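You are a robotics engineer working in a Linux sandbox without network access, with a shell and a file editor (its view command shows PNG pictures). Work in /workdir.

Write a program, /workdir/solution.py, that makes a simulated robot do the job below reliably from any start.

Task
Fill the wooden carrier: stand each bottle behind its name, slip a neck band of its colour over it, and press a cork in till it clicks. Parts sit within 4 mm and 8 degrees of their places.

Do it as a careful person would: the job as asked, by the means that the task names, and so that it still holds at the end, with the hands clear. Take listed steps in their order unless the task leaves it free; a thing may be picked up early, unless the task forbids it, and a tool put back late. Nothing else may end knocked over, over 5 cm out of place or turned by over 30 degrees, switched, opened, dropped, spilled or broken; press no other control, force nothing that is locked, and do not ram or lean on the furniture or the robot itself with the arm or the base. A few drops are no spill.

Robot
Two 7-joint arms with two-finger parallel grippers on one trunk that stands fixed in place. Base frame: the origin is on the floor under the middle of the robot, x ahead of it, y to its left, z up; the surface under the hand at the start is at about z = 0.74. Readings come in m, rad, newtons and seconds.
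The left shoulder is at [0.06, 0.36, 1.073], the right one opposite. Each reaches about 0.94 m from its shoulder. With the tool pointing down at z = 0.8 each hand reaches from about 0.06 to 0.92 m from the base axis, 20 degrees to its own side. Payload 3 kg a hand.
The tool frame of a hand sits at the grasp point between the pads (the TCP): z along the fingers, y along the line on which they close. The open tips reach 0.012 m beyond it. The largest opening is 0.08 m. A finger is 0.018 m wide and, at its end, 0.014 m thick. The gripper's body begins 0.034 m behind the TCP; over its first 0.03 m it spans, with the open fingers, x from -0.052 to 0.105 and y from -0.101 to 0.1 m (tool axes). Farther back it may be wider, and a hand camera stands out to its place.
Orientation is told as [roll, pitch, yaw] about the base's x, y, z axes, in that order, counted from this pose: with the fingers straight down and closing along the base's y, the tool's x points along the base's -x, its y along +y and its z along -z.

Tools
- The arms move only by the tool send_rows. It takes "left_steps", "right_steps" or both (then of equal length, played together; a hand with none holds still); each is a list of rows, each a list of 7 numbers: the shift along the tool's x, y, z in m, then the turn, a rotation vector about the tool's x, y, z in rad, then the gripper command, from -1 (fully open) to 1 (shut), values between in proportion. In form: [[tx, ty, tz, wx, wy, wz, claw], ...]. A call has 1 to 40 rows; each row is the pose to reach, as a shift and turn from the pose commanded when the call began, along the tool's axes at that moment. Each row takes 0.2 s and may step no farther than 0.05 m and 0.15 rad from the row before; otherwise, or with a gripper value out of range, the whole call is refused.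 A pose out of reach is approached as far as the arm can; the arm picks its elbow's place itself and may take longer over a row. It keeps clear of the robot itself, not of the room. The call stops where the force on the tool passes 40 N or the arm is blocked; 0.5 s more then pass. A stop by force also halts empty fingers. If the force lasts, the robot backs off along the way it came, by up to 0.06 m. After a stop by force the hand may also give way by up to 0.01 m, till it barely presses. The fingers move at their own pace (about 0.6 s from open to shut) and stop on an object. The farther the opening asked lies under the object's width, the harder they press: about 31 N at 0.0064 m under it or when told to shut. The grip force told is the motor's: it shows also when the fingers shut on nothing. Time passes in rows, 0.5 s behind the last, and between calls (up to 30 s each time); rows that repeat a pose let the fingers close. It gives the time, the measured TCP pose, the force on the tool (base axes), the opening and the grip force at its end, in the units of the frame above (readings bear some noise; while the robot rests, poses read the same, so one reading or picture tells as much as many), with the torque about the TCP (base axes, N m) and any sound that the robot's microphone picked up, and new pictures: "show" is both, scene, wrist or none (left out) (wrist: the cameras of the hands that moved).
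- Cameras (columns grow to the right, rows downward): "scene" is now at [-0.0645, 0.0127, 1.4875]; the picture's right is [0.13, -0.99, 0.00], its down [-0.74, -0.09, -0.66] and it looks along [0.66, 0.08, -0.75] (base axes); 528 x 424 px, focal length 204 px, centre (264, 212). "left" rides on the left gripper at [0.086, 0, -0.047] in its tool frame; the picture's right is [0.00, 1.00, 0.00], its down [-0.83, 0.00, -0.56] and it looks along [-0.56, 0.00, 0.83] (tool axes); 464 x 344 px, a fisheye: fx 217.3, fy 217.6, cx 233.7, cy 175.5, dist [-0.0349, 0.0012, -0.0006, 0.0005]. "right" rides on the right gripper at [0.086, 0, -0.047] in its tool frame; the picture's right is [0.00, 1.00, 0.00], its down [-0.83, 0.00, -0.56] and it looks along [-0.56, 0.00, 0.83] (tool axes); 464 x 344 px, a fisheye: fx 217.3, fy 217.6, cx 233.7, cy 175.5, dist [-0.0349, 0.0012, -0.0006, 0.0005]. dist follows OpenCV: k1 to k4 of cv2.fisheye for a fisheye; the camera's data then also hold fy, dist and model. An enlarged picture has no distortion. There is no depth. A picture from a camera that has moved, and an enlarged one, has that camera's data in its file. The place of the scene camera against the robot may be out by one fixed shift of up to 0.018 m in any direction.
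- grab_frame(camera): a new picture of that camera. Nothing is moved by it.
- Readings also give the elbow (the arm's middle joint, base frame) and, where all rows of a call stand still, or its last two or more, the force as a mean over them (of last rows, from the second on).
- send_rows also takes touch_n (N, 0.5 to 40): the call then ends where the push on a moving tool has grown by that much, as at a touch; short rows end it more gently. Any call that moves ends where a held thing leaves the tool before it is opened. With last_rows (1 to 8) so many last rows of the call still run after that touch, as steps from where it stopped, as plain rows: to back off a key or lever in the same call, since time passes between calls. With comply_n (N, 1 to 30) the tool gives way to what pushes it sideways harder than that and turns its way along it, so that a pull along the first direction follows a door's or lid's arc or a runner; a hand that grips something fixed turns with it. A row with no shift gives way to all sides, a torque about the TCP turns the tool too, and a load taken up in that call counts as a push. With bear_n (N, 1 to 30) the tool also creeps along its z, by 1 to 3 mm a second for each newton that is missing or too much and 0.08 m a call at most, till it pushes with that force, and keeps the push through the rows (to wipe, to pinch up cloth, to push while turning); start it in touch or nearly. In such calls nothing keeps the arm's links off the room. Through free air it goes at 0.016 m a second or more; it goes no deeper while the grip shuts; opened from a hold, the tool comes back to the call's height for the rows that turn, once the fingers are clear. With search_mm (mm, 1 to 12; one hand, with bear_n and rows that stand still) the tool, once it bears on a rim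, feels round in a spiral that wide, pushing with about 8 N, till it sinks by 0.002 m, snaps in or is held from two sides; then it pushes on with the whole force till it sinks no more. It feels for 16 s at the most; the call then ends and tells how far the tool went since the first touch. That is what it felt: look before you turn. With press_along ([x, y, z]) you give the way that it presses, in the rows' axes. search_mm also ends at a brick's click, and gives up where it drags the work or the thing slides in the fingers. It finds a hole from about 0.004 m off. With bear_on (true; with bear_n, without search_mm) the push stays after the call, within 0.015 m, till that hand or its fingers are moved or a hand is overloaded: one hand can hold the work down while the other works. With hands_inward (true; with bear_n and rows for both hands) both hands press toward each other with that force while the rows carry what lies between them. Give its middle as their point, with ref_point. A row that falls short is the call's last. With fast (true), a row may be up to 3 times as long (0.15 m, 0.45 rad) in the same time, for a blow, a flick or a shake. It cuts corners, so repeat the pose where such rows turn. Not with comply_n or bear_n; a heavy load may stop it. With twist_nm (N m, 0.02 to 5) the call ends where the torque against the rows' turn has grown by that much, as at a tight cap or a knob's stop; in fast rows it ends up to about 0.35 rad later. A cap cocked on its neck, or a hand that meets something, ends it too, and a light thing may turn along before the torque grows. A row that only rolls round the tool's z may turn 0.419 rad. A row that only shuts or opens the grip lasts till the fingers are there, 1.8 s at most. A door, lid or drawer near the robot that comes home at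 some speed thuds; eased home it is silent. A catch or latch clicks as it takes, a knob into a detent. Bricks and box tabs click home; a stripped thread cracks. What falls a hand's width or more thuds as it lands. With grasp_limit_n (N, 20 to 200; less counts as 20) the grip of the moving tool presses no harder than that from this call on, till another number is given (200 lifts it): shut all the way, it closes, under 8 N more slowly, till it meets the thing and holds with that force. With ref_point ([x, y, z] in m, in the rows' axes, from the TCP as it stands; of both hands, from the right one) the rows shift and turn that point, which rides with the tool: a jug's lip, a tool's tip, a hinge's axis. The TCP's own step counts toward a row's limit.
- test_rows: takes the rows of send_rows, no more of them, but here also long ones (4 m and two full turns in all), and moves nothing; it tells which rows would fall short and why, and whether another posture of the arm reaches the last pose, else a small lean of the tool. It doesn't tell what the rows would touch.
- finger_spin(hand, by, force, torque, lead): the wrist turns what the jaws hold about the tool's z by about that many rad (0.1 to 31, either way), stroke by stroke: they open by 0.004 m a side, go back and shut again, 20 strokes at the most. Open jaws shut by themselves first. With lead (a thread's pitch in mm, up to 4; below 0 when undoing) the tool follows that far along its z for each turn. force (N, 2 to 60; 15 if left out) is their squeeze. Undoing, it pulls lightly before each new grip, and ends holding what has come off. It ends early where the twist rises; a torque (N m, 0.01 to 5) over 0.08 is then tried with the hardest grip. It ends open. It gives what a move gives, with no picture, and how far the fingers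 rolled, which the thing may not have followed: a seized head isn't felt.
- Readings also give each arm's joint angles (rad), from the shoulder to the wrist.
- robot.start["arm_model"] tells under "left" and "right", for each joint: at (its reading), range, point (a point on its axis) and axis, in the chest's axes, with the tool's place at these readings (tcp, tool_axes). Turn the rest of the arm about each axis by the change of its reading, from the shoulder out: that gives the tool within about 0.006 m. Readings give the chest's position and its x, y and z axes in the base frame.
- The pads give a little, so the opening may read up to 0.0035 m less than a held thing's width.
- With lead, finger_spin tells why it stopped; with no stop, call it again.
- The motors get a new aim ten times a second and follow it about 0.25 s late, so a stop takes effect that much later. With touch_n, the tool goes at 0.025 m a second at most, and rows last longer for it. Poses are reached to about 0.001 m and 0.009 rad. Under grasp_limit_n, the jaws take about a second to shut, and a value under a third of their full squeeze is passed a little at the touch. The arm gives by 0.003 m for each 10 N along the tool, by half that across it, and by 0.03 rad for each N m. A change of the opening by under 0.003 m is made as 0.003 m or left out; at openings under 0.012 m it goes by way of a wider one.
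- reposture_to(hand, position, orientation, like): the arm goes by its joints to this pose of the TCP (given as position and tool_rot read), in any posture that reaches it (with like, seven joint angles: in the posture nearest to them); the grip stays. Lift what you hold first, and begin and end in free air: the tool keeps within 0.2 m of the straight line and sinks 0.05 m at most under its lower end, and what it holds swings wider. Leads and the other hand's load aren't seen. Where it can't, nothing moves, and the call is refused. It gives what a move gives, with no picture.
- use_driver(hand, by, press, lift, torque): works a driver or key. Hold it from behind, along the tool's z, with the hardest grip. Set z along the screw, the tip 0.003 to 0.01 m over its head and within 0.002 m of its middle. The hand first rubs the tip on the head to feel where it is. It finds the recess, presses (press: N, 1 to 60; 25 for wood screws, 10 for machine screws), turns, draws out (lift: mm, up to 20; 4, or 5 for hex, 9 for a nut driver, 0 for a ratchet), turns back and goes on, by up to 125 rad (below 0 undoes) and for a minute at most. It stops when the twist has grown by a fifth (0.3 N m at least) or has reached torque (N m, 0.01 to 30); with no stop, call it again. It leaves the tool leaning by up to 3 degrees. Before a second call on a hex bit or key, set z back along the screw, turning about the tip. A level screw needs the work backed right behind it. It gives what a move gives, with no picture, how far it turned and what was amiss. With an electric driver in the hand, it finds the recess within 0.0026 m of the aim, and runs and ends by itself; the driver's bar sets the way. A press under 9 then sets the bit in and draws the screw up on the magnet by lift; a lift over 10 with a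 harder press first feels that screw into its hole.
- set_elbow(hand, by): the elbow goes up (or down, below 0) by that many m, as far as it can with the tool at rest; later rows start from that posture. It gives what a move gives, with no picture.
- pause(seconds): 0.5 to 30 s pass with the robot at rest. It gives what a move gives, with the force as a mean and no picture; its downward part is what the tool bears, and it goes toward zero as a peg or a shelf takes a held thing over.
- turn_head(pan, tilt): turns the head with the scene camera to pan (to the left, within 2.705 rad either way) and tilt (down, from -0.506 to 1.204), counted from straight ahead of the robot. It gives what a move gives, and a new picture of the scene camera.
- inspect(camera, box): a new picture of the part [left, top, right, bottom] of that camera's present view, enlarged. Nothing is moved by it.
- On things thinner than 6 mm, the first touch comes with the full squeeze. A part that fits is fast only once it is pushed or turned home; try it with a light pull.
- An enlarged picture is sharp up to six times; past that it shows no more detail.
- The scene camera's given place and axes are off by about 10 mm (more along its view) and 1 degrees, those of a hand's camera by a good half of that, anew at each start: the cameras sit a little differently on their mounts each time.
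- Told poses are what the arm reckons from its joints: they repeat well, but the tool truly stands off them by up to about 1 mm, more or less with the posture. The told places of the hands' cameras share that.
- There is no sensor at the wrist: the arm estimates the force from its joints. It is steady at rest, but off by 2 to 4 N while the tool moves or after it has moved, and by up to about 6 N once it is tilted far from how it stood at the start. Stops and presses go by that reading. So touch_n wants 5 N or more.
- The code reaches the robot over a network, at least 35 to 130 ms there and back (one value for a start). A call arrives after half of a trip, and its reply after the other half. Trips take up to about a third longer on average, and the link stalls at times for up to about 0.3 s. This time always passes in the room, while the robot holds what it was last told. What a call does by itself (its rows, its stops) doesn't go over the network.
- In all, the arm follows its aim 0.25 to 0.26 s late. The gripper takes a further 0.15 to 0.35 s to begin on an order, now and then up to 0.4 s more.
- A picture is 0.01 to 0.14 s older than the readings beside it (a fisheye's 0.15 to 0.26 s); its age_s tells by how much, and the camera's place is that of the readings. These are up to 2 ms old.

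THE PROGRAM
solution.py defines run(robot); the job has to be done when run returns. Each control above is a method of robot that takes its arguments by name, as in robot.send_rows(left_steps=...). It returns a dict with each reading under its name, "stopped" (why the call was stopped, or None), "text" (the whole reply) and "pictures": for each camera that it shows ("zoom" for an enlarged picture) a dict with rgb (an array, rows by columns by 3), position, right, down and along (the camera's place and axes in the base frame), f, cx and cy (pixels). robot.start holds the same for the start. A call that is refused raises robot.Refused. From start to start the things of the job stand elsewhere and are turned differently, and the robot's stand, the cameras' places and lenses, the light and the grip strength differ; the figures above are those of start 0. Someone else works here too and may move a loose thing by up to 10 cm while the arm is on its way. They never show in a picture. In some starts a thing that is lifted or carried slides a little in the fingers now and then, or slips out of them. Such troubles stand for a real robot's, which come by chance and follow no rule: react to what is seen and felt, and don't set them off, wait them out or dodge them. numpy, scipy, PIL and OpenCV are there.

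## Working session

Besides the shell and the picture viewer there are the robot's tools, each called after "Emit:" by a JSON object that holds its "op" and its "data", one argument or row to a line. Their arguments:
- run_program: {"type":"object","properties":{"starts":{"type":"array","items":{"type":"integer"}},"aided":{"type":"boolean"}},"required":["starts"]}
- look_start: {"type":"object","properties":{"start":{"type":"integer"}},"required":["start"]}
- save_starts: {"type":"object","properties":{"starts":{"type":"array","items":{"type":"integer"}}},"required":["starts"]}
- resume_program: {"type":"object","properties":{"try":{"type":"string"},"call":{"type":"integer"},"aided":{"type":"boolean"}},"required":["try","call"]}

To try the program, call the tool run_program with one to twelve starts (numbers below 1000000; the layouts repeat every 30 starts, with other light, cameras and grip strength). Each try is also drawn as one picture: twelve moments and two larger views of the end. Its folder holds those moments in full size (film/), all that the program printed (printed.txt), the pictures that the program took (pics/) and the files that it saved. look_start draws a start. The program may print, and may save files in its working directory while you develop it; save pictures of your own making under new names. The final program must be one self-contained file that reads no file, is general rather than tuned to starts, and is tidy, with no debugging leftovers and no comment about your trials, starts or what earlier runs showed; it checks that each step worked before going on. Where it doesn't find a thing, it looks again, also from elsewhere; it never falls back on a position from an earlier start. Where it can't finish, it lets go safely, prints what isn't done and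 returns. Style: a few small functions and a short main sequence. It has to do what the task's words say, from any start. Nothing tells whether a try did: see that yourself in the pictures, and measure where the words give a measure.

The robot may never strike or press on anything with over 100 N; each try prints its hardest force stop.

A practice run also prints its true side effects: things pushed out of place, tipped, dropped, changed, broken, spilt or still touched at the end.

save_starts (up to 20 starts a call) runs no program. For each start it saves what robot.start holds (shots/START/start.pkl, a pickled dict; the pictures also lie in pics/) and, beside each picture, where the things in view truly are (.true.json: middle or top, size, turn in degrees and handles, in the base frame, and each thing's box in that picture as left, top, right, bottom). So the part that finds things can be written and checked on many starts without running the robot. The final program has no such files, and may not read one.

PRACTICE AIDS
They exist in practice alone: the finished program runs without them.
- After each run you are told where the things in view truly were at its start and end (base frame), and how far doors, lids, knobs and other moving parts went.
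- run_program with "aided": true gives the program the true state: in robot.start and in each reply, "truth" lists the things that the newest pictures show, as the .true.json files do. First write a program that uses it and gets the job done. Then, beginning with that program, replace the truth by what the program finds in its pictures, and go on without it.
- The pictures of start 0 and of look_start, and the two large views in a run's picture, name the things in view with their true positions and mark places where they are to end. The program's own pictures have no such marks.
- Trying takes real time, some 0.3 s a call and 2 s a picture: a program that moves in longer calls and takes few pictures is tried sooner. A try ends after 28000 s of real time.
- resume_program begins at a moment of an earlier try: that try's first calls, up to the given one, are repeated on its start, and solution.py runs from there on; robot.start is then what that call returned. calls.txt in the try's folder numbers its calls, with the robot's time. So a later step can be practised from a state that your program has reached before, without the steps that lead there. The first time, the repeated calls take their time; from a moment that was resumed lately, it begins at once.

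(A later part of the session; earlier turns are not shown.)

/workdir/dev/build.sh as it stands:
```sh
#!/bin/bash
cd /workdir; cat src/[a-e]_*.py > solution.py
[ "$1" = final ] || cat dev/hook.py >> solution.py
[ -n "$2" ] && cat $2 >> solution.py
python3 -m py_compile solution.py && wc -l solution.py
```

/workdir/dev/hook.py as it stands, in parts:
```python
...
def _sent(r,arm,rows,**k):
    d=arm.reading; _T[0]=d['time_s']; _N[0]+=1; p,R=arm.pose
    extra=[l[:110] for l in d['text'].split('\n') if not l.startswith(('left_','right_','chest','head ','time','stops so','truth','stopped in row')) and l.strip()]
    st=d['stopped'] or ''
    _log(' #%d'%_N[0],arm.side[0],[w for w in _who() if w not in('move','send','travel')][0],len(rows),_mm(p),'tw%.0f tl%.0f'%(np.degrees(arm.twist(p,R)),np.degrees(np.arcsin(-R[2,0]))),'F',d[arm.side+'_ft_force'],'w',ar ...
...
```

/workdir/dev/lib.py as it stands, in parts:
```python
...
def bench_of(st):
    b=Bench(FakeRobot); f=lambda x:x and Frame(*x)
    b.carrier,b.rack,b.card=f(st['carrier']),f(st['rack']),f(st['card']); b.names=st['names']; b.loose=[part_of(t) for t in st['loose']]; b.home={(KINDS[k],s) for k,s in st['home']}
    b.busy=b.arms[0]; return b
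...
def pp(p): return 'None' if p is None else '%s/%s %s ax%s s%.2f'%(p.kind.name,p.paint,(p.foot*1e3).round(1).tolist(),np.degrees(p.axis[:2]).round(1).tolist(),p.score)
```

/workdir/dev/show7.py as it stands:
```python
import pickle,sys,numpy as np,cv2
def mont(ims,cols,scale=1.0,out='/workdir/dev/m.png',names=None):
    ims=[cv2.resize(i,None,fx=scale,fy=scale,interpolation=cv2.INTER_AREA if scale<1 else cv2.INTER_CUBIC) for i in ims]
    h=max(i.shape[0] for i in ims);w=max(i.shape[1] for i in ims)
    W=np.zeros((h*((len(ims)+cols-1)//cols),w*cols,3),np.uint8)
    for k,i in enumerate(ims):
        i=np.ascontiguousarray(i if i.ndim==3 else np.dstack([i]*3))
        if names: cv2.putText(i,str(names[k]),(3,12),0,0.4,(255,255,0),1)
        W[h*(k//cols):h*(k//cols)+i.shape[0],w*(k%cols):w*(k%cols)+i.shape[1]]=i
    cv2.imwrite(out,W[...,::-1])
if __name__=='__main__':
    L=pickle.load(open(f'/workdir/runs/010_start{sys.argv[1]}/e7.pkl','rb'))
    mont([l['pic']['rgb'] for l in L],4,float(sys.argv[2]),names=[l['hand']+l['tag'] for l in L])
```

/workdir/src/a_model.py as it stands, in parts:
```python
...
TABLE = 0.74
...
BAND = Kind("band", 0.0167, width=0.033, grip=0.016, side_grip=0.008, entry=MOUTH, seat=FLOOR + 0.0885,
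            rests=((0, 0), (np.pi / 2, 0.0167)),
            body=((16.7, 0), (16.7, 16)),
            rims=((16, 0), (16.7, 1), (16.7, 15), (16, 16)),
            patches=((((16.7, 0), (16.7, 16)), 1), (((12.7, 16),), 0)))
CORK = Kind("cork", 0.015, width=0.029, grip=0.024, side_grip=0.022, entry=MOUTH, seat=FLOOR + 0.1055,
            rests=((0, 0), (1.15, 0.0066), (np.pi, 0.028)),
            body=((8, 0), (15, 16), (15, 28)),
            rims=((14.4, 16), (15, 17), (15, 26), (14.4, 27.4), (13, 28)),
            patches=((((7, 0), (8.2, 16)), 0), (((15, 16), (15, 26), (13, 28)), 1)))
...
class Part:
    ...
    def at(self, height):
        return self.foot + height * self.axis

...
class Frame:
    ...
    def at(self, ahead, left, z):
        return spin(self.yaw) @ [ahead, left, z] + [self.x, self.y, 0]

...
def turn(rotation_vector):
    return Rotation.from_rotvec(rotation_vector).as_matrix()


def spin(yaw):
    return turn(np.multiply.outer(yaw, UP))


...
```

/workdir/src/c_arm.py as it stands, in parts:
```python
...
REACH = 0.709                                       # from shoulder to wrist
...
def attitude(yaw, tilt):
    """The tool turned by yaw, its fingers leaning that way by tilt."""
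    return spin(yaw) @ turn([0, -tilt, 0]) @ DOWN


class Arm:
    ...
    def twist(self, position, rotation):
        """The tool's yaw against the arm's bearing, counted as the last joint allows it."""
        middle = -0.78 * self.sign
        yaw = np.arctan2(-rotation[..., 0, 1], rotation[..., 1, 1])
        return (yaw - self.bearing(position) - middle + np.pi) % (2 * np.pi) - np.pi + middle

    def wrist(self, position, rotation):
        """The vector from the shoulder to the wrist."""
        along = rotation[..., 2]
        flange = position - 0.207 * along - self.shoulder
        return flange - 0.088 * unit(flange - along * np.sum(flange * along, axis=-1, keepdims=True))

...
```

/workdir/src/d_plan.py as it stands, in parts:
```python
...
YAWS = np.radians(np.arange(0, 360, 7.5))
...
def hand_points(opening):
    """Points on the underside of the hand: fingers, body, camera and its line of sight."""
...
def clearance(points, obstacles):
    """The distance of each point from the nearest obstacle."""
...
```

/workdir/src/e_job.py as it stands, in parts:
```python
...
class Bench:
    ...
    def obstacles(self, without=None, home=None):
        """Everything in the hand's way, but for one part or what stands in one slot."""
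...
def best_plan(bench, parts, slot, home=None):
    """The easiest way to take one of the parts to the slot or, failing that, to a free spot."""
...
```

```bash
cd /workdir/dev; cat > p3.py <<'E'
from lib import *
S=pickle.load(open('/workdir/dev/layouts.pkl','rb'))
for s in (7,8,11,13):
    b=bench_of(S[s]); print(s,'carrier',np.round(astuple(b.carrier),3),'card',np.round(astuple(b.card),3))
    for c in [p for p in b.loose if p.kind is CORK]:
        if best_plan(b,[c],None).cost<12: continue
        print('  ',pp(c),'near',[(q.kind.name,((q.foot-c.foot)[:2]*1e3).round().tolist()) for q in b.loose if q is not c and np.linalg.norm(q.foot-c.foot)<.13])
        obs=b.obstacles(without=c)
        for arm in b.arms:
            res=[]
            for dz in (0,0.006):
              for tilt in np.radians(np.arange(-60,61,5)):
                rot=attitude(YAWS,tilt); pos=np.tile(c.at(0.024+dz),(len(YAWS),1))
                ln=np.linalg.norm(arm.wrist(pos,rot),axis=-1); tw=arm.twist(pos,rot)
                pts=pos[:,None]+hand_points(CORK.opening)@rot.transpose(0,2,1)
                cl=clearance(pts,obs); room=np.minimum(cl.min(1),pts[:,16:,2].min(1)-TABLE)
                for i in range(len(YAWS)):
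                    if ln[i]<REACH+0.005 and abs(tw[i]+.78*arm.sign)<2.7: res.append((round(room[i]*1e3,1),dz,round(np.degrees(tilt)),round(np.degrees(tw[i])),round(ln[i],3),(hand_points(CORK.opening)[cl[i].argmin()]*1e3).round().tolist()))
            print('     ',arm.side,*[[float(x) if not isinstance(x,list) else x for x in r] for r in sorted(res,reverse=True)[:3]])
E
python3 p3.py
```

```text
7 carrier [0.746 0.05  0.003] card [ 0.988  0.068 -0.035]
   cork/cork [868.6, 21.7, 740.0] ax[0.0, -0.0] s0.82 near [('bottle', [20.0, 101.0])]
      left [0.0, 0.006, 45.0, 30.0, 0.71, [19.0, 67.0, -34.0]] [0.0, 0.006, 45.0, 23.0, 0.706, [69.0, -16.0, -60.0]] [0.0, 0.006, 45.0, 15.0, 0.704, [-19.0, 101.0, -34.0]]
      right
8 carrier [0.729 0.093 0.012] card [ 0.98   0.232 -0.087]
   cork/cork [876.0, 100.1, 740.0] ax[0.0, -0.0] s0.85 near []
      left [4.8, 0.006, -25.0, -192.0, 0.707, [-52.0, 16.0, -45.0]] [3.8, 0.006, -25.0, -162.0, 0.709, [-52.0, 16.0, -45.0]] [3.3, 0.006, -25.0, -185.0, 0.706, [-52.0, 16.0, -45.0]]
      right
   cork/cork [876.5, -38.5, 740.0] ax[-0.0, -0.0] s0.83 near [('cork', [-31.0, -115.0])]
      left
      right [8.8, 0.006, -35.0, 174.0, 0.711, [-19.0, -101.0, -34.0]] [8.8, 0.0, -35.0, 174.0, 0.713, [-19.0, -101.0, -34.0]] [7.8, 0.006, -40.0, 166.0, 0.708, [-52.0, -16.0, -45.0]]
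11 carrier [0.708 0.15  0.095] card [0.922 0.226 0.017]
   cork/cork [849.9, 94.6, 740.0] ax[0.0, 0.0] s0.87 near [('cork', [-17.0, -119.0]), ('bottle', [-2.0, 99.0])]
      left [6.7, 0.006, -20.0, -131.0, 0.713, [-52.0, 16.0, -45.0]] [4.4, 0.006, 15.0, -34.0, 0.714, [44.0, 67.0, -110.0]] [4.0, 0.006, -20.0, -139.0, 0.708, [-52.0, 16.0, -45.0]]
      right
13 carrier [ 0.754  0.054 -0.016] card [ 0.958 -0.036  0.035]
   cork/cork [898.9, -68.7, 740.0] ax[0.0, 0.0] s0.94 near []
      left
      right [4.7, 0.006, -45.0, 176.0, 0.714, [-28.0, -34.0, -70.0]] [0.0, 0.006, 45.0, 3.0, 0.714, [19.0, 101.0, -34.0]] [0.0, 0.006, 45.0, -4.0, 0.714, [107.0, -16.0, -66.0]]
```

```bash
cd /workdir/dev; cat > p3.py <<'E'
from lib import *
S=pickle.load(open('/workdir/dev/layouts.pkl','rb'))
Y=np.radians(np.arange(0,360,3.))
for s in (7,8,11,13):
    b=bench_of(S[s]); print(s)
    for c in [p for p in b.loose if p.kind is CORK]:
        if best_plan(b,[c],None).cost<12: continue
        print('  ',pp(c))
        obs=b.obstacles(without=c)
        arm=min(b.arms,key=lambda a:np.linalg.norm(a.shoulder-c.foot))
        for back,roll,RE in ((0.0025,0,.709),(0.009,0,.709),(0.009,0,.713),(0.009,10,.709)):
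            res=[]
            for r in np.radians({0:[0],10:[-10,-5,0,5,10]}[roll]):
              for tilt in np.radians(np.arange(-60,61,2.5)):
                rot=attitude(Y,tilt); rot=turn(r*spin(Y)[:,:,0])@rot; pos=c.at(0.0225)-back*rot[:,:,2]
                ln=np.linalg.norm(arm.wrist(pos,rot),axis=-1); tw=arm.twist(pos,rot)
                ok=(ln<RE)&(abs(tw+.78*arm.sign)<2.7)
                if not ok.any(): continue
                pos,rot,ln,tw=pos[ok],rot[ok],ln[ok],tw[ok]
                pts=pos[:,None]+hand_points(CORK.opening)@rot.transpose(0,2,1)
                cl=clearance(pts,obs); room=np.minimum(cl.min(1),pts[:,16:,2].min(1)-TABLE)
                i=room.argmax(); res.append((round(room[i]*1e3,1),round(np.degrees(r)),round(np.degrees(tilt)),round(np.degrees(tw[i])),round(ln[i],3),(hand_points(CORK.opening)[cl[i].argmin()]*1e3).round().tolist()))
            print('     ',back,roll,RE,arm.side,*[[float(x) if not isinstance(x,list) else x for x in r] for r in sorted(res,reverse=True)[:2]])
E
python3 p3.py
```

```text
7
   cork/cork [868.6, 21.7, 740.0] ax[0.0, -0.0] s0.82
      0.0025 0 0.709 left [0.0, 0.0, 40.0, -19.0, 0.708, [10.0, -48.0, -26.0]] [0.0, 0.0, 38.0, -13.0, 0.709, [10.0, -48.0, -26.0]]
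      0.009 0 0.709 left [0.0, 0.0, 42.0, 23.0, 0.703, [69.0, -16.0, -60.0]] [0.0, 0.0, 40.0, 23.0, 0.705, [69.0, -16.0, -60.0]]
      0.009 0 0.713 left [0.0, 0.0, 42.0, 23.0, 0.703, [69.0, -16.0, -60.0]] [0.0, 0.0, 40.0, 23.0, 0.705, [69.0, -16.0, -60.0]]
      0.009 10 0.709 left [0.0, 10.0, 42.0, 23.0, 0.709, [69.0, -16.0, -60.0]] [0.0, 10.0, 40.0, -40.0, 0.707, [10.0, -44.0, -8.0]]
8
   cork/cork [876.0, 100.1, 740.0] ax[0.0, -0.0] s0.85
      0.0025 0 0.709 left [1.6, 0.0, -25.0, -195.0, 0.708, [-19.0, 84.0, -34.0]] [0.7, 0.0, -28.0, -162.0, 0.704, [-52.0, 16.0, -45.0]]
      0.009 0 0.709 left [6.7, 0.0, -22.0, -192.0, 0.709, [-52.0, 16.0, -45.0]] [4.7, 0.0, -25.0, -198.0, 0.705, [-52.0, 16.0, -45.0]]
      0.009 0 0.713 left [7.8, 0.0, -22.0, -198.0, 0.71, [-52.0, 16.0, -45.0]] [4.7, 0.0, -25.0, -198.0, 0.705, [-52.0, 16.0, -45.0]]
      0.009 10 0.709 left [8.8, 10.0, -22.0, -180.0, 0.708, [-52.0, 16.0, -45.0]] [7.8, 5.0, -22.0, -183.0, 0.708, [-52.0, 16.0, -45.0]]
   cork/cork [876.5, -38.5, 740.0] ax[-0.0, -0.0] s0.83
      0.0025 0 0.709 right [8.0, 0.0, -38.0, 170.0, 0.709, [-28.0, -34.0, -70.0]] [5.0, 0.0, -40.0, 164.0, 0.708, [-28.0, -34.0, -70.0]]
      0.009 0 0.709 right [10.4, 0.0, -38.0, 167.0, 0.704, [-52.0, -16.0, -45.0]] [10.3, 0.0, -35.0, 167.0, 0.707, [-52.0, -16.0, -45.0]]
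      0.009 0 0.713 right [10.4, 0.0, -38.0, 167.0, 0.704, [-52.0, -16.0, -45.0]] [10.3, 0.0, -35.0, 167.0, 0.707, [-52.0, -16.0, -45.0]]
      0.009 10 0.709 right [14.3, -10.0, -35.0, 180.0, 0.706, [-19.0, -50.0, -34.0]] [12.8, -10.0, -38.0, 180.0, 0.703, [-19.0, -67.0, -34.0]]
11
   cork/cork [849.9, 94.6, 740.0] ax[0.0, 0.0] s0.87
      0.0025 0 0.709 left [3.4, 0.0, -20.0, -140.0, 0.707, [-52.0, -16.0, -45.0]] [0.5, 0.0, -22.0, -143.0, 0.701, [-52.0, -16.0, -45.0]]
      0.009 0 0.709 left [6.3, 0.0, -22.0, -143.0, 0.698, [19.0, -101.0, -34.0]] [4.3, 0.0, -20.0, -140.0, 0.704, [-52.0, 16.0, -45.0]]
      0.009 0 0.713 left [6.3, 0.0, -22.0, -143.0, 0.698, [19.0, -101.0, -34.0]] [5.8, 0.0, -18.0, -140.0, 0.709, [-52.0, 16.0, -45.0]]
      0.009 10 0.709 left [6.3, 0.0, -22.0, -143.0, 0.698, [19.0, -101.0, -34.0]] [4.7, 5.0, -15.0, -140.0, 0.705, [-19.0, -101.0, -34.0]]
13
   cork/cork [898.9, -68.7, 740.0] ax[0.0, 0.0] s0.94
      0.0025 0 0.709 right
      0.009 0 0.709 right [3.4, 0.0, -45.0, 173.0, 0.708, [-52.0, -16.0, -45.0]] [1.4, 0.0, -48.0, 173.0, 0.707, [-28.0, -34.0, -70.0]]
      0.009 0 0.713 right [3.4, 0.0, -42.0, 173.0, 0.709, [-52.0, -16.0, -45.0]] [3.4, 0.0, -45.0, 173.0, 0.708, [-52.0, -16.0, -45.0]]
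      0.009 10 0.709 right [8.4, -10.0, -42.0, 176.0, 0.709, [-52.0, -16.0, -45.0]] [8.0, -10.0, -45.0, 179.0, 0.708, [-19.0, -84.0, -34.0]]
```

```bash
cd /workdir/dev; sed -i 's/for back,roll,RE in .*/for back,roll,RE in ((0.009,10,.712),(0.009,20,.712),(0.009,30,.712)):/; s/{0:\[0\],10:\[-10,-5,0,5,10\]}\[roll\]/[-roll,roll]/; s/c.at(0.0225)/c.at(0.023)/' p3.py; python3 p3.py
```

```text
7
   cork/cork [868.6, 21.7, 740.0] ax[0.0, -0.0] s0.82
      0.009 10 0.712 left [0.0, 10.0, 42.0, 23.0, 0.709, [69.0, -16.0, -60.0]] [0.0, 10.0, 40.0, 23.0, 0.712, [69.0, -16.0, -60.0]]
      0.009 20 0.712 left [0.0, 20.0, 40.0, -59.0, 0.711, [-10.0, -44.0, -8.0]] [0.0, 20.0, 38.0, -59.0, 0.711, [-10.0, -44.0, -8.0]]
      0.009 30 0.712 left [0.0, 30.0, 22.0, -79.0, 0.712, [-10.0, -44.0, -8.0]] [0.0, 30.0, 20.0, -79.0, 0.711, [-10.0, -44.0, -8.0]]
8
   cork/cork [876.0, 100.1, 740.0] ax[0.0, -0.0] s0.85
      0.009 10 0.712 left [10.4, 10.0, -20.0, -174.0, 0.711, [-52.0, -16.0, -45.0]] [9.5, 10.0, -22.0, -186.0, 0.711, [-52.0, 16.0, -45.0]]
      0.009 20 0.712 left [10.9, 20.0, -22.0, -181.0, 0.711, [-52.0, 16.0, -45.0]] [9.3, 20.0, -20.0, -174.0, 0.711, [-52.0, -16.0, -45.0]]
      0.009 30 0.712 left [5.3, 30.0, -12.0, -157.0, 0.71, [-52.0, -16.0, -45.0]] [4.2, 30.0, -15.0, -163.0, 0.711, [-52.0, -16.0, -45.0]]
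   cork/cork [876.5, -38.5, 740.0] ax[-0.0, -0.0] s0.83
      0.009 10 0.712 right [15.6, -10.0, -32.0, 180.0, 0.709, [-19.0, -50.0, -34.0]] [14.3, -10.0, -35.0, 180.0, 0.706, [-19.0, -50.0, -34.0]]
      0.009 20 0.712 right [11.3, -20.0, -35.0, 186.0, 0.711, [-28.0, 84.0, -70.0]] [9.5, -20.0, -38.0, 189.0, 0.71, [-28.0, 84.0, -70.0]]
      0.009 30 0.712 right [1.9, -30.0, -20.0, 150.0, 0.711, [19.0, 101.0, -34.0]] [0.9, -30.0, -15.0, 132.0, 0.71, [-19.0, 101.0, -34.0]]
11
   cork/cork [849.9, 94.6, 740.0] ax[0.0, 0.0] s0.87
      0.009 10 0.712 left [3.8, 10.0, -20.0, -143.0, 0.686, [-19.0, -101.0, -34.0]] [2.9, -10.0, -22.0, -149.0, 0.709, [19.0, -101.0, -34.0]]
      0.009 20 0.712 left [4.4, -20.0, -18.0, -170.0, 0.711, [19.0, 101.0, -34.0]] [2.9, 20.0, 12.0, -5.0, 0.709, [19.0, -67.0, -34.0]]
      0.009 30 0.712 left [3.4, -30.0, -12.0, -185.0, 0.711, [-19.0, 51.0, -34.0]] [2.5, -30.0, -15.0, -182.0, 0.708, [-52.0, 16.0, -45.0]]
13
   cork/cork [898.9, -68.7, 740.0] ax[0.0, 0.0] s0.94
      0.009 10 0.712 right [12.4, -10.0, -40.0, 179.0, 0.711, [-19.0, -84.0, -34.0]] [10.4, -10.0, -42.0, 179.0, 0.709, [-19.0, -84.0, -34.0]]
      0.009 20 0.712 right [7.9, -20.0, -38.0, 173.0, 0.712, [-52.0, -16.0, -45.0]] [7.9, -20.0, -40.0, 176.0, 0.711, [-52.0, -16.0, -45.0]]
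      0.009 30 0.712 right [-2.1, 30.0, 28.0, -55.0, 0.712, [69.0, -16.0, -60.0]] [-2.1, -30.0, 28.0, 35.0, 0.711, [-19.0, 84.0, -34.0]]
```

```bash
cd /workdir/dev; cat > map.py <<'E'
from lib import *
def chart(b,name,k=600):
    im=np.full((int(.75*k),int(1.05*k),3),90,np.uint8)
    px=lambda p:(int((0.55-p[1])*k),int((1.03-p[0])*k))
    def rect(f,a0,a1,h,col): cv2.fillConvexPoly(im,np.array([px(f.at(a,l,0)) for a,l in((a0,-h),(a1,-h),(a1,h),(a0,h))]),col)
    rect(b.carrier,-.078,.078,.118,(200,170,110)); rect(b.rack,-.0535,.0535,.0825,(130,90,50)); rect(b.card,0,.1,.21,(240,240,240))
    C=dict(red=(220,40,40),yellow=(230,220,30),green=(30,200,60),cork=(255,200,255))
    for p in b.loose: cv2.circle(im,px(p.middle),int(p.kind.radius*k),C[p.paint],2 if p.kind is BAND else -1)
    for s in(1,-1): cv2.circle(im,px((.06,.36*s)),int(.8*k),(0,0,0),1)
    cv2.putText(im,str(name),(5,20),0,.7,(255,255,0),2); cv2.rectangle(im,(0,0),im.shape[1::-1],(0,0,0)); return im
if __name__=='__main__':
    S=pickle.load(open('/workdir/dev/layouts.pkl','rb'))
    mont([chart(bench_of(S[s]),s,360) for s in range(20)],4)
E
python3 map.py
```

```text
(no output)
```

View /workdir/dev/m.png

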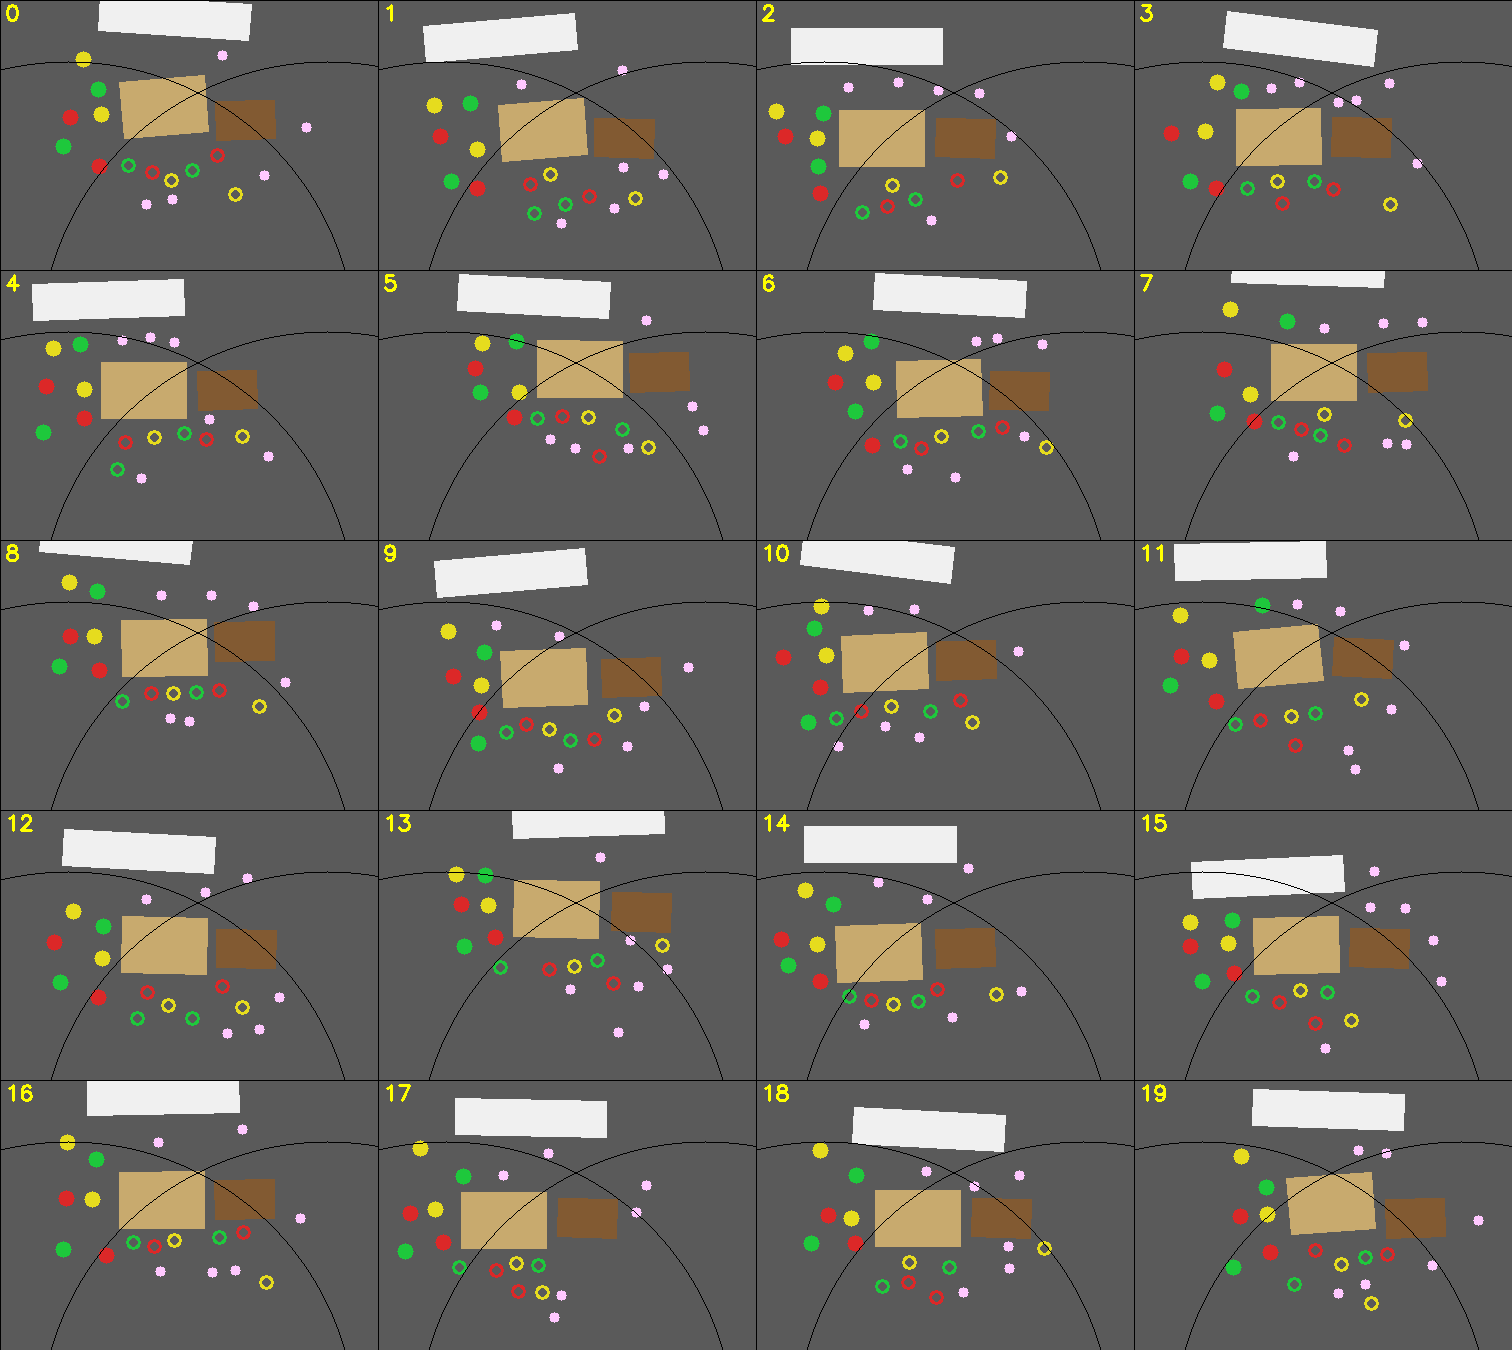

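```bash
cd /workdir; sed -i "s/if not l.startswith(('left_',/if 'joints allow' not in l and not l.startswith(('left_',/" dev/hook.py; dev/build.sh dev
```

```text
1108 solution.py
```

Emit:
{"op": "run_program", "data": {
  "starts": [1,2,3,10]
}}

```text
start 1: the program crashed; ended at 235 s after 124 calls; force stops 0; side effects: cb band mint is still touched; picture: runs/013_start1/film.png
truly, at the start (base frame, m): wooden carrier middle [0.669, 0.093, 0.767], turned -86.0 degrees; cherry cordial bottle middle [0.649, 0.376, 0.8], turned -76.0 degrees; neck band middle [0.484, -0.037, 0.748], turned -94.0 degrees; cherry cordial bottle middle [0.505, 0.272, 0.8], turned -103.0 degrees; neck band middle [0.518, 0.127, 0.748], turned 105.0 degrees; quince cordial bottle middle [0.736, 0.393, 0.8], turned -53.0 degrees; neck band middle [0.545, 0.072, 0.748], turned -94.0 degrees; quince cordial bottle middle [0.615, 0.273, 0.8], turned -115.0 degrees; neck band middle [0.479, -0.164, 0.748], turned -93.0 degrees; mint cordial bottle middle [0.525, 0.345, 0.8], turned -63.0 degrees; neck band middle [0.437, 0.114, 0.748], turned -97.0 degrees; mint cordial bottle middle [0.741, 0.294, 0.8], turned -71.0 degrees; neck band middle [0.462, 0.028, 0.748], turned 177.0 degrees; cork stopper middle [0.567, -0.131, 0.754], turned -116.0 degrees; cork stopper middle [0.546, -0.242, 0.754], turned -11.0 degrees; cork stopper middle [0.836, -0.127, 0.754], turned 61.0 degrees
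truly, at the end (base frame, m): wooden carrier middle [0.669, 0.093, 0.767], turned -86.0 degrees; cherry cordial bottle middle [0.698, 0.163, 0.811], turned -98.0 degrees; neck band middle [0.484, -0.037, 0.748], turned -94.0 degrees; cherry cordial bottle middle [0.63, 0.158, 0.811], turned -118.0 degrees; neck band middle [0.518, 0.127, 0.748], turned 105.0 degrees; quince cordial bottle middle [0.636, 0.09, 0.811], turned -74.0 degrees; neck band middle [0.545, 0.072, 0.748], turned -94.0 degrees; quince cordial bottle middle [0.702, 0.095, 0.811], turned -130.0 degrees; neck band middle [0.479, -0.164, 0.748], turned -93.0 degrees; mint cordial bottle middle [0.64, 0.021, 0.811], turned -93.0 degrees; neck band middle [0.437, 0.114, 0.748], turned -97.0 degrees; mint cordial bottle middle [0.708, 0.028, 0.811], turned -94.0 degrees; neck band middle [0.709, 0.027, 0.896], turned -175.0 degrees; cork stopper middle [0.567, -0.131, 0.754], turned -116.0 degrees; cork stopper middle [0.546, -0.242, 0.754], turned -11.0 degrees; cork stopper middle [0.836, -0.127, 0.754], turned 61.0 degrees
Traceback (most recent call last):
  File "solution.py", line 1104, in run
    try: _run(robot)
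         ~~~~^^^^^^^
  File "solution.py", line 1054, in run
    bring(bench, kind, slot)
    ~~~~~^^^^^^^^^^^^^^^^^^^
  File "solution.py", line 1073, in w
    r=fn(*a,**k)
  File "solution.py", line 1028, in bring
    return insert(bench, plan.arm, slot)
  File "solution.py", line 962, in insert
    target = line_up(bench, arm, slot) + arm.pose[1] @ [*nudge, 0] / 1000
             ~~~~~~~^^^^^^^^^^^^^^^^^^
  File "solution.py", line 948, in line_up
    target = measure_slot(bench, arm, slot)
  File "solution.py", line 878, in measure_slot
    carrier, score = track_carrier(view, bench)
                     ~~~~~~~~~~~~~^^^^^^^^^^^^^
  File "solution.py", line 1073, in w
    r=fn(*a,**k)
  File "solution.py", line 896, in track_carrier
    found.append(part_edges(view, replace(bench.seated(BOTTLE, slot), foot=slot_point(carrier, slot, FLOOR)), reach))
                 ~~~~~~~~~~^^^^^^^^^^^^^^^^^^^^^^^^^^^^^^^^^^^^^^^^^^^^^^^^^^^^^^^^^^^^^^^^^^^^^^^^^^^^^^^^^^^^^^^^^
  File "solution.py", line 361, in part_edges
    return (points, *edge_gaps(view, part.paint, points, tangents, outward[shown], reach))
                     ~~~~~~~~~^^^^^^^^^^^^^^^^^^^^^^^^^^^^^^^^^^^^^^^^^^^^^^^^^^^^^^^^^^^
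  File "solution.py", line 338, in edge_gaps
    rgb, inside = view.sample(view.rgb, lines), view.sample(view.paint(paint), lines)
                  ~~~~~~~~~~~^^^^^^^^^^^^^^^^^
  File "solution.py", line 203, in sample
    return cv2.remap(image, self.pixels(points).astype(np.float32), None, cv2.INTER_LINEAR)
           ~~~~~~~~~^^^^^^^^^^^^^^^^^^^^^^^^^^^^^^^^^^^^^^^^^^^^^^^^^^^^^^^^^^^^^^^^^^^^^^^
cv2.error: OpenCV(4.12.0) /io/opencv/modules/imgproc/src/imgwarp.cpp:1703: error: (-215:Assertion failed) !_map1.empty() in function 'remap'

start 2: the program crashed; ended at 223 s after 121 calls; force stops 0; side effects: cb band mint is still touched; picture: runs/013_start2/film.png
truly, at the start (base frame, m): wooden carrier middle [0.645, 0.2, 0.767], turned -90.0 degrees; cherry cordial bottle middle [0.649, 0.468, 0.8], turned -71.0 degrees; neck band middle [0.529, -0.009, 0.748], turned -108.0 degrees; cherry cordial bottle middle [0.492, 0.372, 0.8], turned -107.0 degrees; neck band middle [0.456, 0.186, 0.748], turned -157.0 degrees; quince cordial bottle middle [0.721, 0.493, 0.8], turned -71.0 degrees; neck band middle [0.515, 0.171, 0.748], turned -98.0 degrees; quince cordial bottle middle [0.646, 0.38, 0.8], turned -85.0 degrees; neck band middle [0.536, -0.13, 0.748], turned -79.0 degrees; mint cordial bottle middle [0.568, 0.378, 0.8], turned -68.0 degrees; neck band middle [0.44, 0.254, 0.748], turned -89.0 degrees; mint cordial bottle middle [0.713, 0.363, 0.8], turned -94.0 degrees; neck band middle [0.478, 0.107, 0.748], turned -94.0 degrees; cork stopper middle [0.652, -0.158, 0.754], turned 61.0 degrees; cork stopper middle [0.779, 0.043, 0.754], turned -47.0 degrees; cork stopper middle [0.802, 0.154, 0.754], turned 143.0 degrees
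truly, at the end (base frame, m): wooden carrier middle [0.645, 0.2, 0.767], turned -90.0 degrees; cherry cordial bottle middle [0.612, 0.268, 0.811], turned -86.0 degrees; neck band middle [0.529, -0.009, 0.748], turned -108.0 degrees; cherry cordial bottle middle [0.68, 0.268, 0.811], turned -114.0 degrees; neck band middle [0.456, 0.186, 0.748], turned -157.0 degrees; quince cordial bottle middle [0.61, 0.199, 0.811], turned -108.0 degrees; neck band middle [0.515, 0.171, 0.748], turned -98.0 degrees; quince cordial bottle middle [0.68, 0.2, 0.811], turned -100.0 degrees; neck band middle [0.536, -0.13, 0.748], turned -79.0 degrees; mint cordial bottle middle [0.611, 0.132, 0.811], turned -91.0 degrees; neck band middle [0.68, 0.131, 0.897], turned -104.0 degrees; mint cordial bottle middle [0.679, 0.132, 0.811], turned -116.0 degrees; neck band middle [0.478, 0.107, 0.748], turned -94.0 degrees; cork stopper middle [0.652, -0.158, 0.754], turned 61.0 degrees; cork stopper middle [0.779, 0.043, 0.754], turned -47.0 degrees; cork stopper middle [0.802, 0.154, 0.754], turned 143.0 degrees
Traceback (most recent call last):
  File "solution.py", line 1104, in run
    try: _run(robot)
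         ~~~~^^^^^^^
  File "solution.py", line 1054, in run
    bring(bench, kind, slot)
    ~~~~~^^^^^^^^^^^^^^^^^^^
  File "solution.py", line 1073, in w
    r=fn(*a,**k)
  File "solution.py", line 1028, in bring
    return insert(bench, plan.arm, slot)
  File "solution.py", line 962, in insert
    target = line_up(bench, arm, slot) + arm.pose[1] @ [*nudge, 0] / 1000
             ~~~~~~~^^^^^^^^^^^^^^^^^^
  File "solution.py", line 948, in line_up
    target = measure_slot(bench, arm, slot)
  File "solution.py", line 878, in measure_slot
    carrier, score = track_carrier(view, bench)
                     ~~~~~~~~~~~~~^^^^^^^^^^^^^
  File "solution.py", line 1073, in w
    r=fn(*a,**k)
  File "solution.py", line 896, in track_carrier
    found.append(part_edges(view, replace(bench.seated(BOTTLE, slot), foot=slot_point(carrier, slot, FLOOR)), reach))
                 ~~~~~~~~~~^^^^^^^^^^^^^^^^^^^^^^^^^^^^^^^^^^^^^^^^^^^^^^^^^^^^^^^^^^^^^^^^^^^^^^^^^^^^^^^^^^^^^^^^^
  File "solution.py", line 361, in part_edges
    return (points, *edge_gaps(view, part.paint, points, tangents, outward[shown], reach))
                     ~~~~~~~~~^^^^^^^^^^^^^^^^^^^^^^^^^^^^^^^^^^^^^^^^^^^^^^^^^^^^^^^^^^^
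  File "solution.py", line 338, in edge_gaps
    rgb, inside = view.sample(view.rgb, lines), view.sample(view.paint(paint), lines)
                  ~~~~~~~~~~~^^^^^^^^^^^^^^^^^
  File "solution.py", line 203, in sample
    return cv2.remap(image, self.pixels(points).astype(np.float32), None, cv2.INTER_LINEAR)
           ~~~~~~~~~^^^^^^^^^^^^^^^^^^^^^^^^^^^^^^^^^^^^^^^^^^^^^^^^^^^^^^^^^^^^^^^^^^^^^^^
cv2.error: OpenCV(4.12.0) /io/opencv/modules/imgproc/src/imgwarp.cpp:1703: error: (-215:Assertion failed) !_map1.empty() in function 'remap'

start 3: the program crashed; ended at 220 s after 121 calls; force stops 0; side effects: cb band mint is still touched; picture: runs/013_start3/film.png
truly, at the start (base frame, m): wooden carrier middle [0.65, 0.148, 0.767], turned -89.0 degrees; cherry cordial bottle middle [0.659, 0.445, 0.8], turned -71.0 degrees; neck band middle [0.504, -0.005, 0.748], turned -103.0 degrees; cherry cordial bottle middle [0.505, 0.32, 0.8], turned -108.0 degrees; neck band middle [0.463, 0.139, 0.748], turned -101.0 degrees; quince cordial bottle middle [0.801, 0.317, 0.8], turned -82.0 degrees; neck band middle [0.527, 0.153, 0.748], turned -77.0 degrees; quince cordial bottle middle [0.665, 0.352, 0.8], turned -97.0 degrees; neck band middle [0.463, -0.162, 0.748], turned -131.0 degrees; mint cordial bottle middle [0.524, 0.394, 0.8], turned -65.0 degrees; neck band middle [0.506, 0.235, 0.748], turned -104.0 degrees; mint cordial bottle middle [0.776, 0.252, 0.8], turned -97.0 degrees; neck band middle [0.524, 0.05, 0.748], turned 178.0 degrees; cork stopper middle [0.786, 0.169, 0.754], turned 15.0 degrees; cork stopper middle [0.576, -0.236, 0.754], turned -70.0 degrees; cork stopper middle [0.802, 0.09, 0.754], turned -8.0 degrees
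truly, at the end (base frame, m): wooden carrier middle [0.65, 0.148, 0.767], turned -89.0 degrees; cherry cordial bottle middle [0.683, 0.216, 0.811], turned -101.0 degrees; neck band middle [0.504, -0.005, 0.748], turned -103.0 degrees; cherry cordial bottle middle [0.616, 0.214, 0.811], turned -123.0 degrees; neck band middle [0.463, 0.139, 0.748], turned -101.0 degrees; quince cordial bottle middle [0.616, 0.147, 0.811], turned -104.0 degrees; neck band middle [0.527, 0.153, 0.748], turned -77.0 degrees; quince cordial bottle middle [0.684, 0.148, 0.811], turned -120.0 degrees; neck band middle [0.463, -0.162, 0.748], turned -131.0 degrees; mint cordial bottle middle [0.618, 0.079, 0.811], turned -103.0 degrees; neck band middle [0.687, 0.08, 0.897], turned -119.0 degrees; mint cordial bottle middle [0.685, 0.08, 0.811], turned -112.0 degrees; neck band middle [0.524, 0.05, 0.748], turned 178.0 degrees; cork stopper middle [0.786, 0.169, 0.754], turned 15.0 degrees; cork stopper middle [0.576, -0.236, 0.754], turned -70.0 degrees; cork stopper middle [0.802, 0.09, 0.754], turned -8.0 degrees
Traceback (most recent call last):
  File "solution.py", line 1104, in run
    try: _run(robot)
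         ~~~~^^^^^^^
  File "solution.py", line 1054, in run
    bring(bench, kind, slot)
    ~~~~~^^^^^^^^^^^^^^^^^^^
  File "solution.py", line 1073, in w
    r=fn(*a,**k)
  File "solution.py", line 1028, in bring
    return insert(bench, plan.arm, slot)
  File "solution.py", line 962, in insert
    target = line_up(bench, arm, slot) + arm.pose[1] @ [*nudge, 0] / 1000
             ~~~~~~~^^^^^^^^^^^^^^^^^^
  File "solution.py", line 948, in line_up
    target = measure_slot(bench, arm, slot)
  File "solution.py", line 878, in measure_slot
    carrier, score = track_carrier(view, bench)
                     ~~~~~~~~~~~~~^^^^^^^^^^^^^
  File "solution.py", line 1073, in w
    r=fn(*a,**k)
  File "solution.py", line 896, in track_carrier
    found.append(part_edges(view, replace(bench.seated(BOTTLE, slot), foot=slot_point(carrier, slot, FLOOR)), reach))
                 ~~~~~~~~~~^^^^^^^^^^^^^^^^^^^^^^^^^^^^^^^^^^^^^^^^^^^^^^^^^^^^^^^^^^^^^^^^^^^^^^^^^^^^^^^^^^^^^^^^^
  File "solution.py", line 361, in part_edges
    return (points, *edge_gaps(view, part.paint, points, tangents, outward[shown], reach))
                     ~~~~~~~~~^^^^^^^^^^^^^^^^^^^^^^^^^^^^^^^^^^^^^^^^^^^^^^^^^^^^^^^^^^^
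  File "solution.py", line 338, in edge_gaps
    rgb, inside = view.sample(view.rgb, lines), view.sample(view.paint(paint), lines)
                  ~~~~~~~~~~~^^^^^^^^^^^^^^^^^
  File "solution.py", line 203, in sample
    return cv2.remap(image, self.pixels(points).astype(np.float32), None, cv2.INTER_LINEAR)
           ~~~~~~~~~^^^^^^^^^^^^^^^^^^^^^^^^^^^^^^^^^^^^^^^^^^^^^^^^^^^^^^^^^^^^^^^^^^^^^^^
cv2.error: OpenCV(4.12.0) /io/opencv/modules/imgproc/src/imgwarp.cpp:1703: error: (-215:Assertion failed) !_map1.empty() in function 'remap'

start 10: the program crashed; ended at 240 s after 138 calls; force stops 0; side effects: cb band mint is still touched; picture: runs/013_start10/film.png
truly, at the start (base frame, m): wooden carrier middle [0.69, 0.192, 0.767], turned -87.0 degrees; cherry cordial bottle middle [0.704, 0.477, 0.8], turned -68.0 degrees; neck band middle [0.585, -0.019, 0.748], turned -106.0 degrees; cherry cordial bottle middle [0.621, 0.372, 0.8], turned -123.0 degrees; neck band middle [0.555, 0.26, 0.748], turned -90.0 degrees; quince cordial bottle middle [0.845, 0.369, 0.8], turned -87.0 degrees; neck band middle [0.568, 0.175, 0.748], turned -81.0 degrees; quince cordial bottle middle [0.71, 0.356, 0.8], turned -95.0 degrees; neck band middle [0.522, -0.05, 0.748], turned 173.0 degrees; mint cordial bottle middle [0.524, 0.405, 0.8], turned -70.0 degrees; neck band middle [0.534, 0.33, 0.748], turned -150.0 degrees; mint cordial bottle middle [0.783, 0.39, 0.8], turned -89.0 degrees; neck band middle [0.555, 0.068, 0.748], turned -89.0 degrees; cork stopper middle [0.456, 0.323, 0.754], turned -12.0 degrees; cork stopper middle [0.832, 0.24, 0.754], turned -137.0 degrees; cork stopper middle [0.721, -0.18, 0.754], turned -144.0 degrees
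truly, at the end (base frame, m): wooden carrier middle [0.69, 0.192, 0.767], turned -87.0 degrees; cherry cordial bottle middle [0.653, 0.257, 0.811], turned -83.0 degrees; neck band middle [0.585, -0.019, 0.748], turned -106.0 degrees; cherry cordial bottle middle [0.722, 0.262, 0.811], turned -123.0 degrees; neck band middle [0.555, 0.26, 0.748], turned -90.0 degrees; quince cordial bottle middle [0.656, 0.19, 0.811], turned -109.0 degrees; neck band middle [0.568, 0.175, 0.748], turned -81.0 degrees; quince cordial bottle middle [0.725, 0.194, 0.811], turned -110.0 degrees; neck band middle [0.522, -0.05, 0.748], turned 173.0 degrees; mint cordial bottle middle [0.728, 0.126, 0.811], turned -100.0 degrees; neck band middle [0.73, 0.125, 0.897], turned -151.0 degrees; mint cordial bottle middle [0.66, 0.122, 0.811], turned -112.0 degrees; neck band middle [0.555, 0.068, 0.748], turned -89.0 degrees; cork stopper middle [0.456, 0.323, 0.754], turned -12.0 degrees; cork stopper middle [0.832, 0.24, 0.754], turned -137.0 degrees; cork stopper middle [0.721, -0.18, 0.754], turned -144.0 degrees
band: the band is not where it was
band: the band is not where it was
Traceback (most recent call last):
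  File "solution.py", line 1104, in run
    try: _run(robot)
         ~~~~^^^^^^^
  File "solution.py", line 1054, in run
    bring(bench, kind, slot)
    ~~~~~^^^^^^^^^^^^^^^^^^^
  File "solution.py", line 1073, in w
    r=fn(*a,**k)
  File "solution.py", line 1028, in bring
    return insert(bench, plan.arm, slot)
  File "solution.py", line 962, in insert
    target = line_up(bench, arm, slot) + arm.pose[1] @ [*nudge, 0] / 1000
             ~~~~~~~^^^^^^^^^^^^^^^^^^
  File "solution.py", line 948, in line_up
    target = measure_slot(bench, arm, slot)
  File "solution.py", line 878, in measure_slot
    carrier, score = track_carrier(view, bench)
                     ~~~~~~~~~~~~~^^^^^^^^^^^^^
  File "solution.py", line 1073, in w
    r=fn(*a,**k)
  File "solution.py", line 896, in track_carrier
    found.append(part_edges(view, replace(bench.seated(BOTTLE, slot), foot=slot_point(carrier, slot, FLOOR)), reach))
                 ~~~~~~~~~~^^^^^^^^^^^^^^^^^^^^^^^^^^^^^^^^^^^^^^^^^^^^^^^^^^^^^^^^^^^^^^^^^^^^^^^^^^^^^^^^^^^^^^^^^
  File "solution.py", line 361, in part_edges
    return (points, *edge_gaps(view, part.paint, points, tangents, outward[shown], reach))
                     ~~~~~~~~~^^^^^^^^^^^^^^^^^^^^^^^^^^^^^^^^^^^^^^^^^^^^^^^^^^^^^^^^^^^
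  File "solution.py", line 338, in edge_gaps
    rgb, inside = view.sample(view.rgb, lines), view.sample(view.paint(paint), lines)
                  ~~~~~~~~~~~^^^^^^^^^^^^^^^^^
  File "solution.py", line 203, in sample
    return cv2.remap(image, self.pixels(points).astype(np.float32), None, cv2.INTER_LINEAR)
           ~~~~~~~~~^^^^^^^^^^^^^^^^^^^^^^^^^^^^^^^^^^^^^^^^^^^^^^^^^^^^^^^^^^^^^^^^^^^^^^^
cv2.error: OpenCV(4.12.0) /io/opencv/modules/imgproc/src/imgwarp.cpp:1703: error: (-215:Assertion failed) !_map1.empty() in function 'remap'
```

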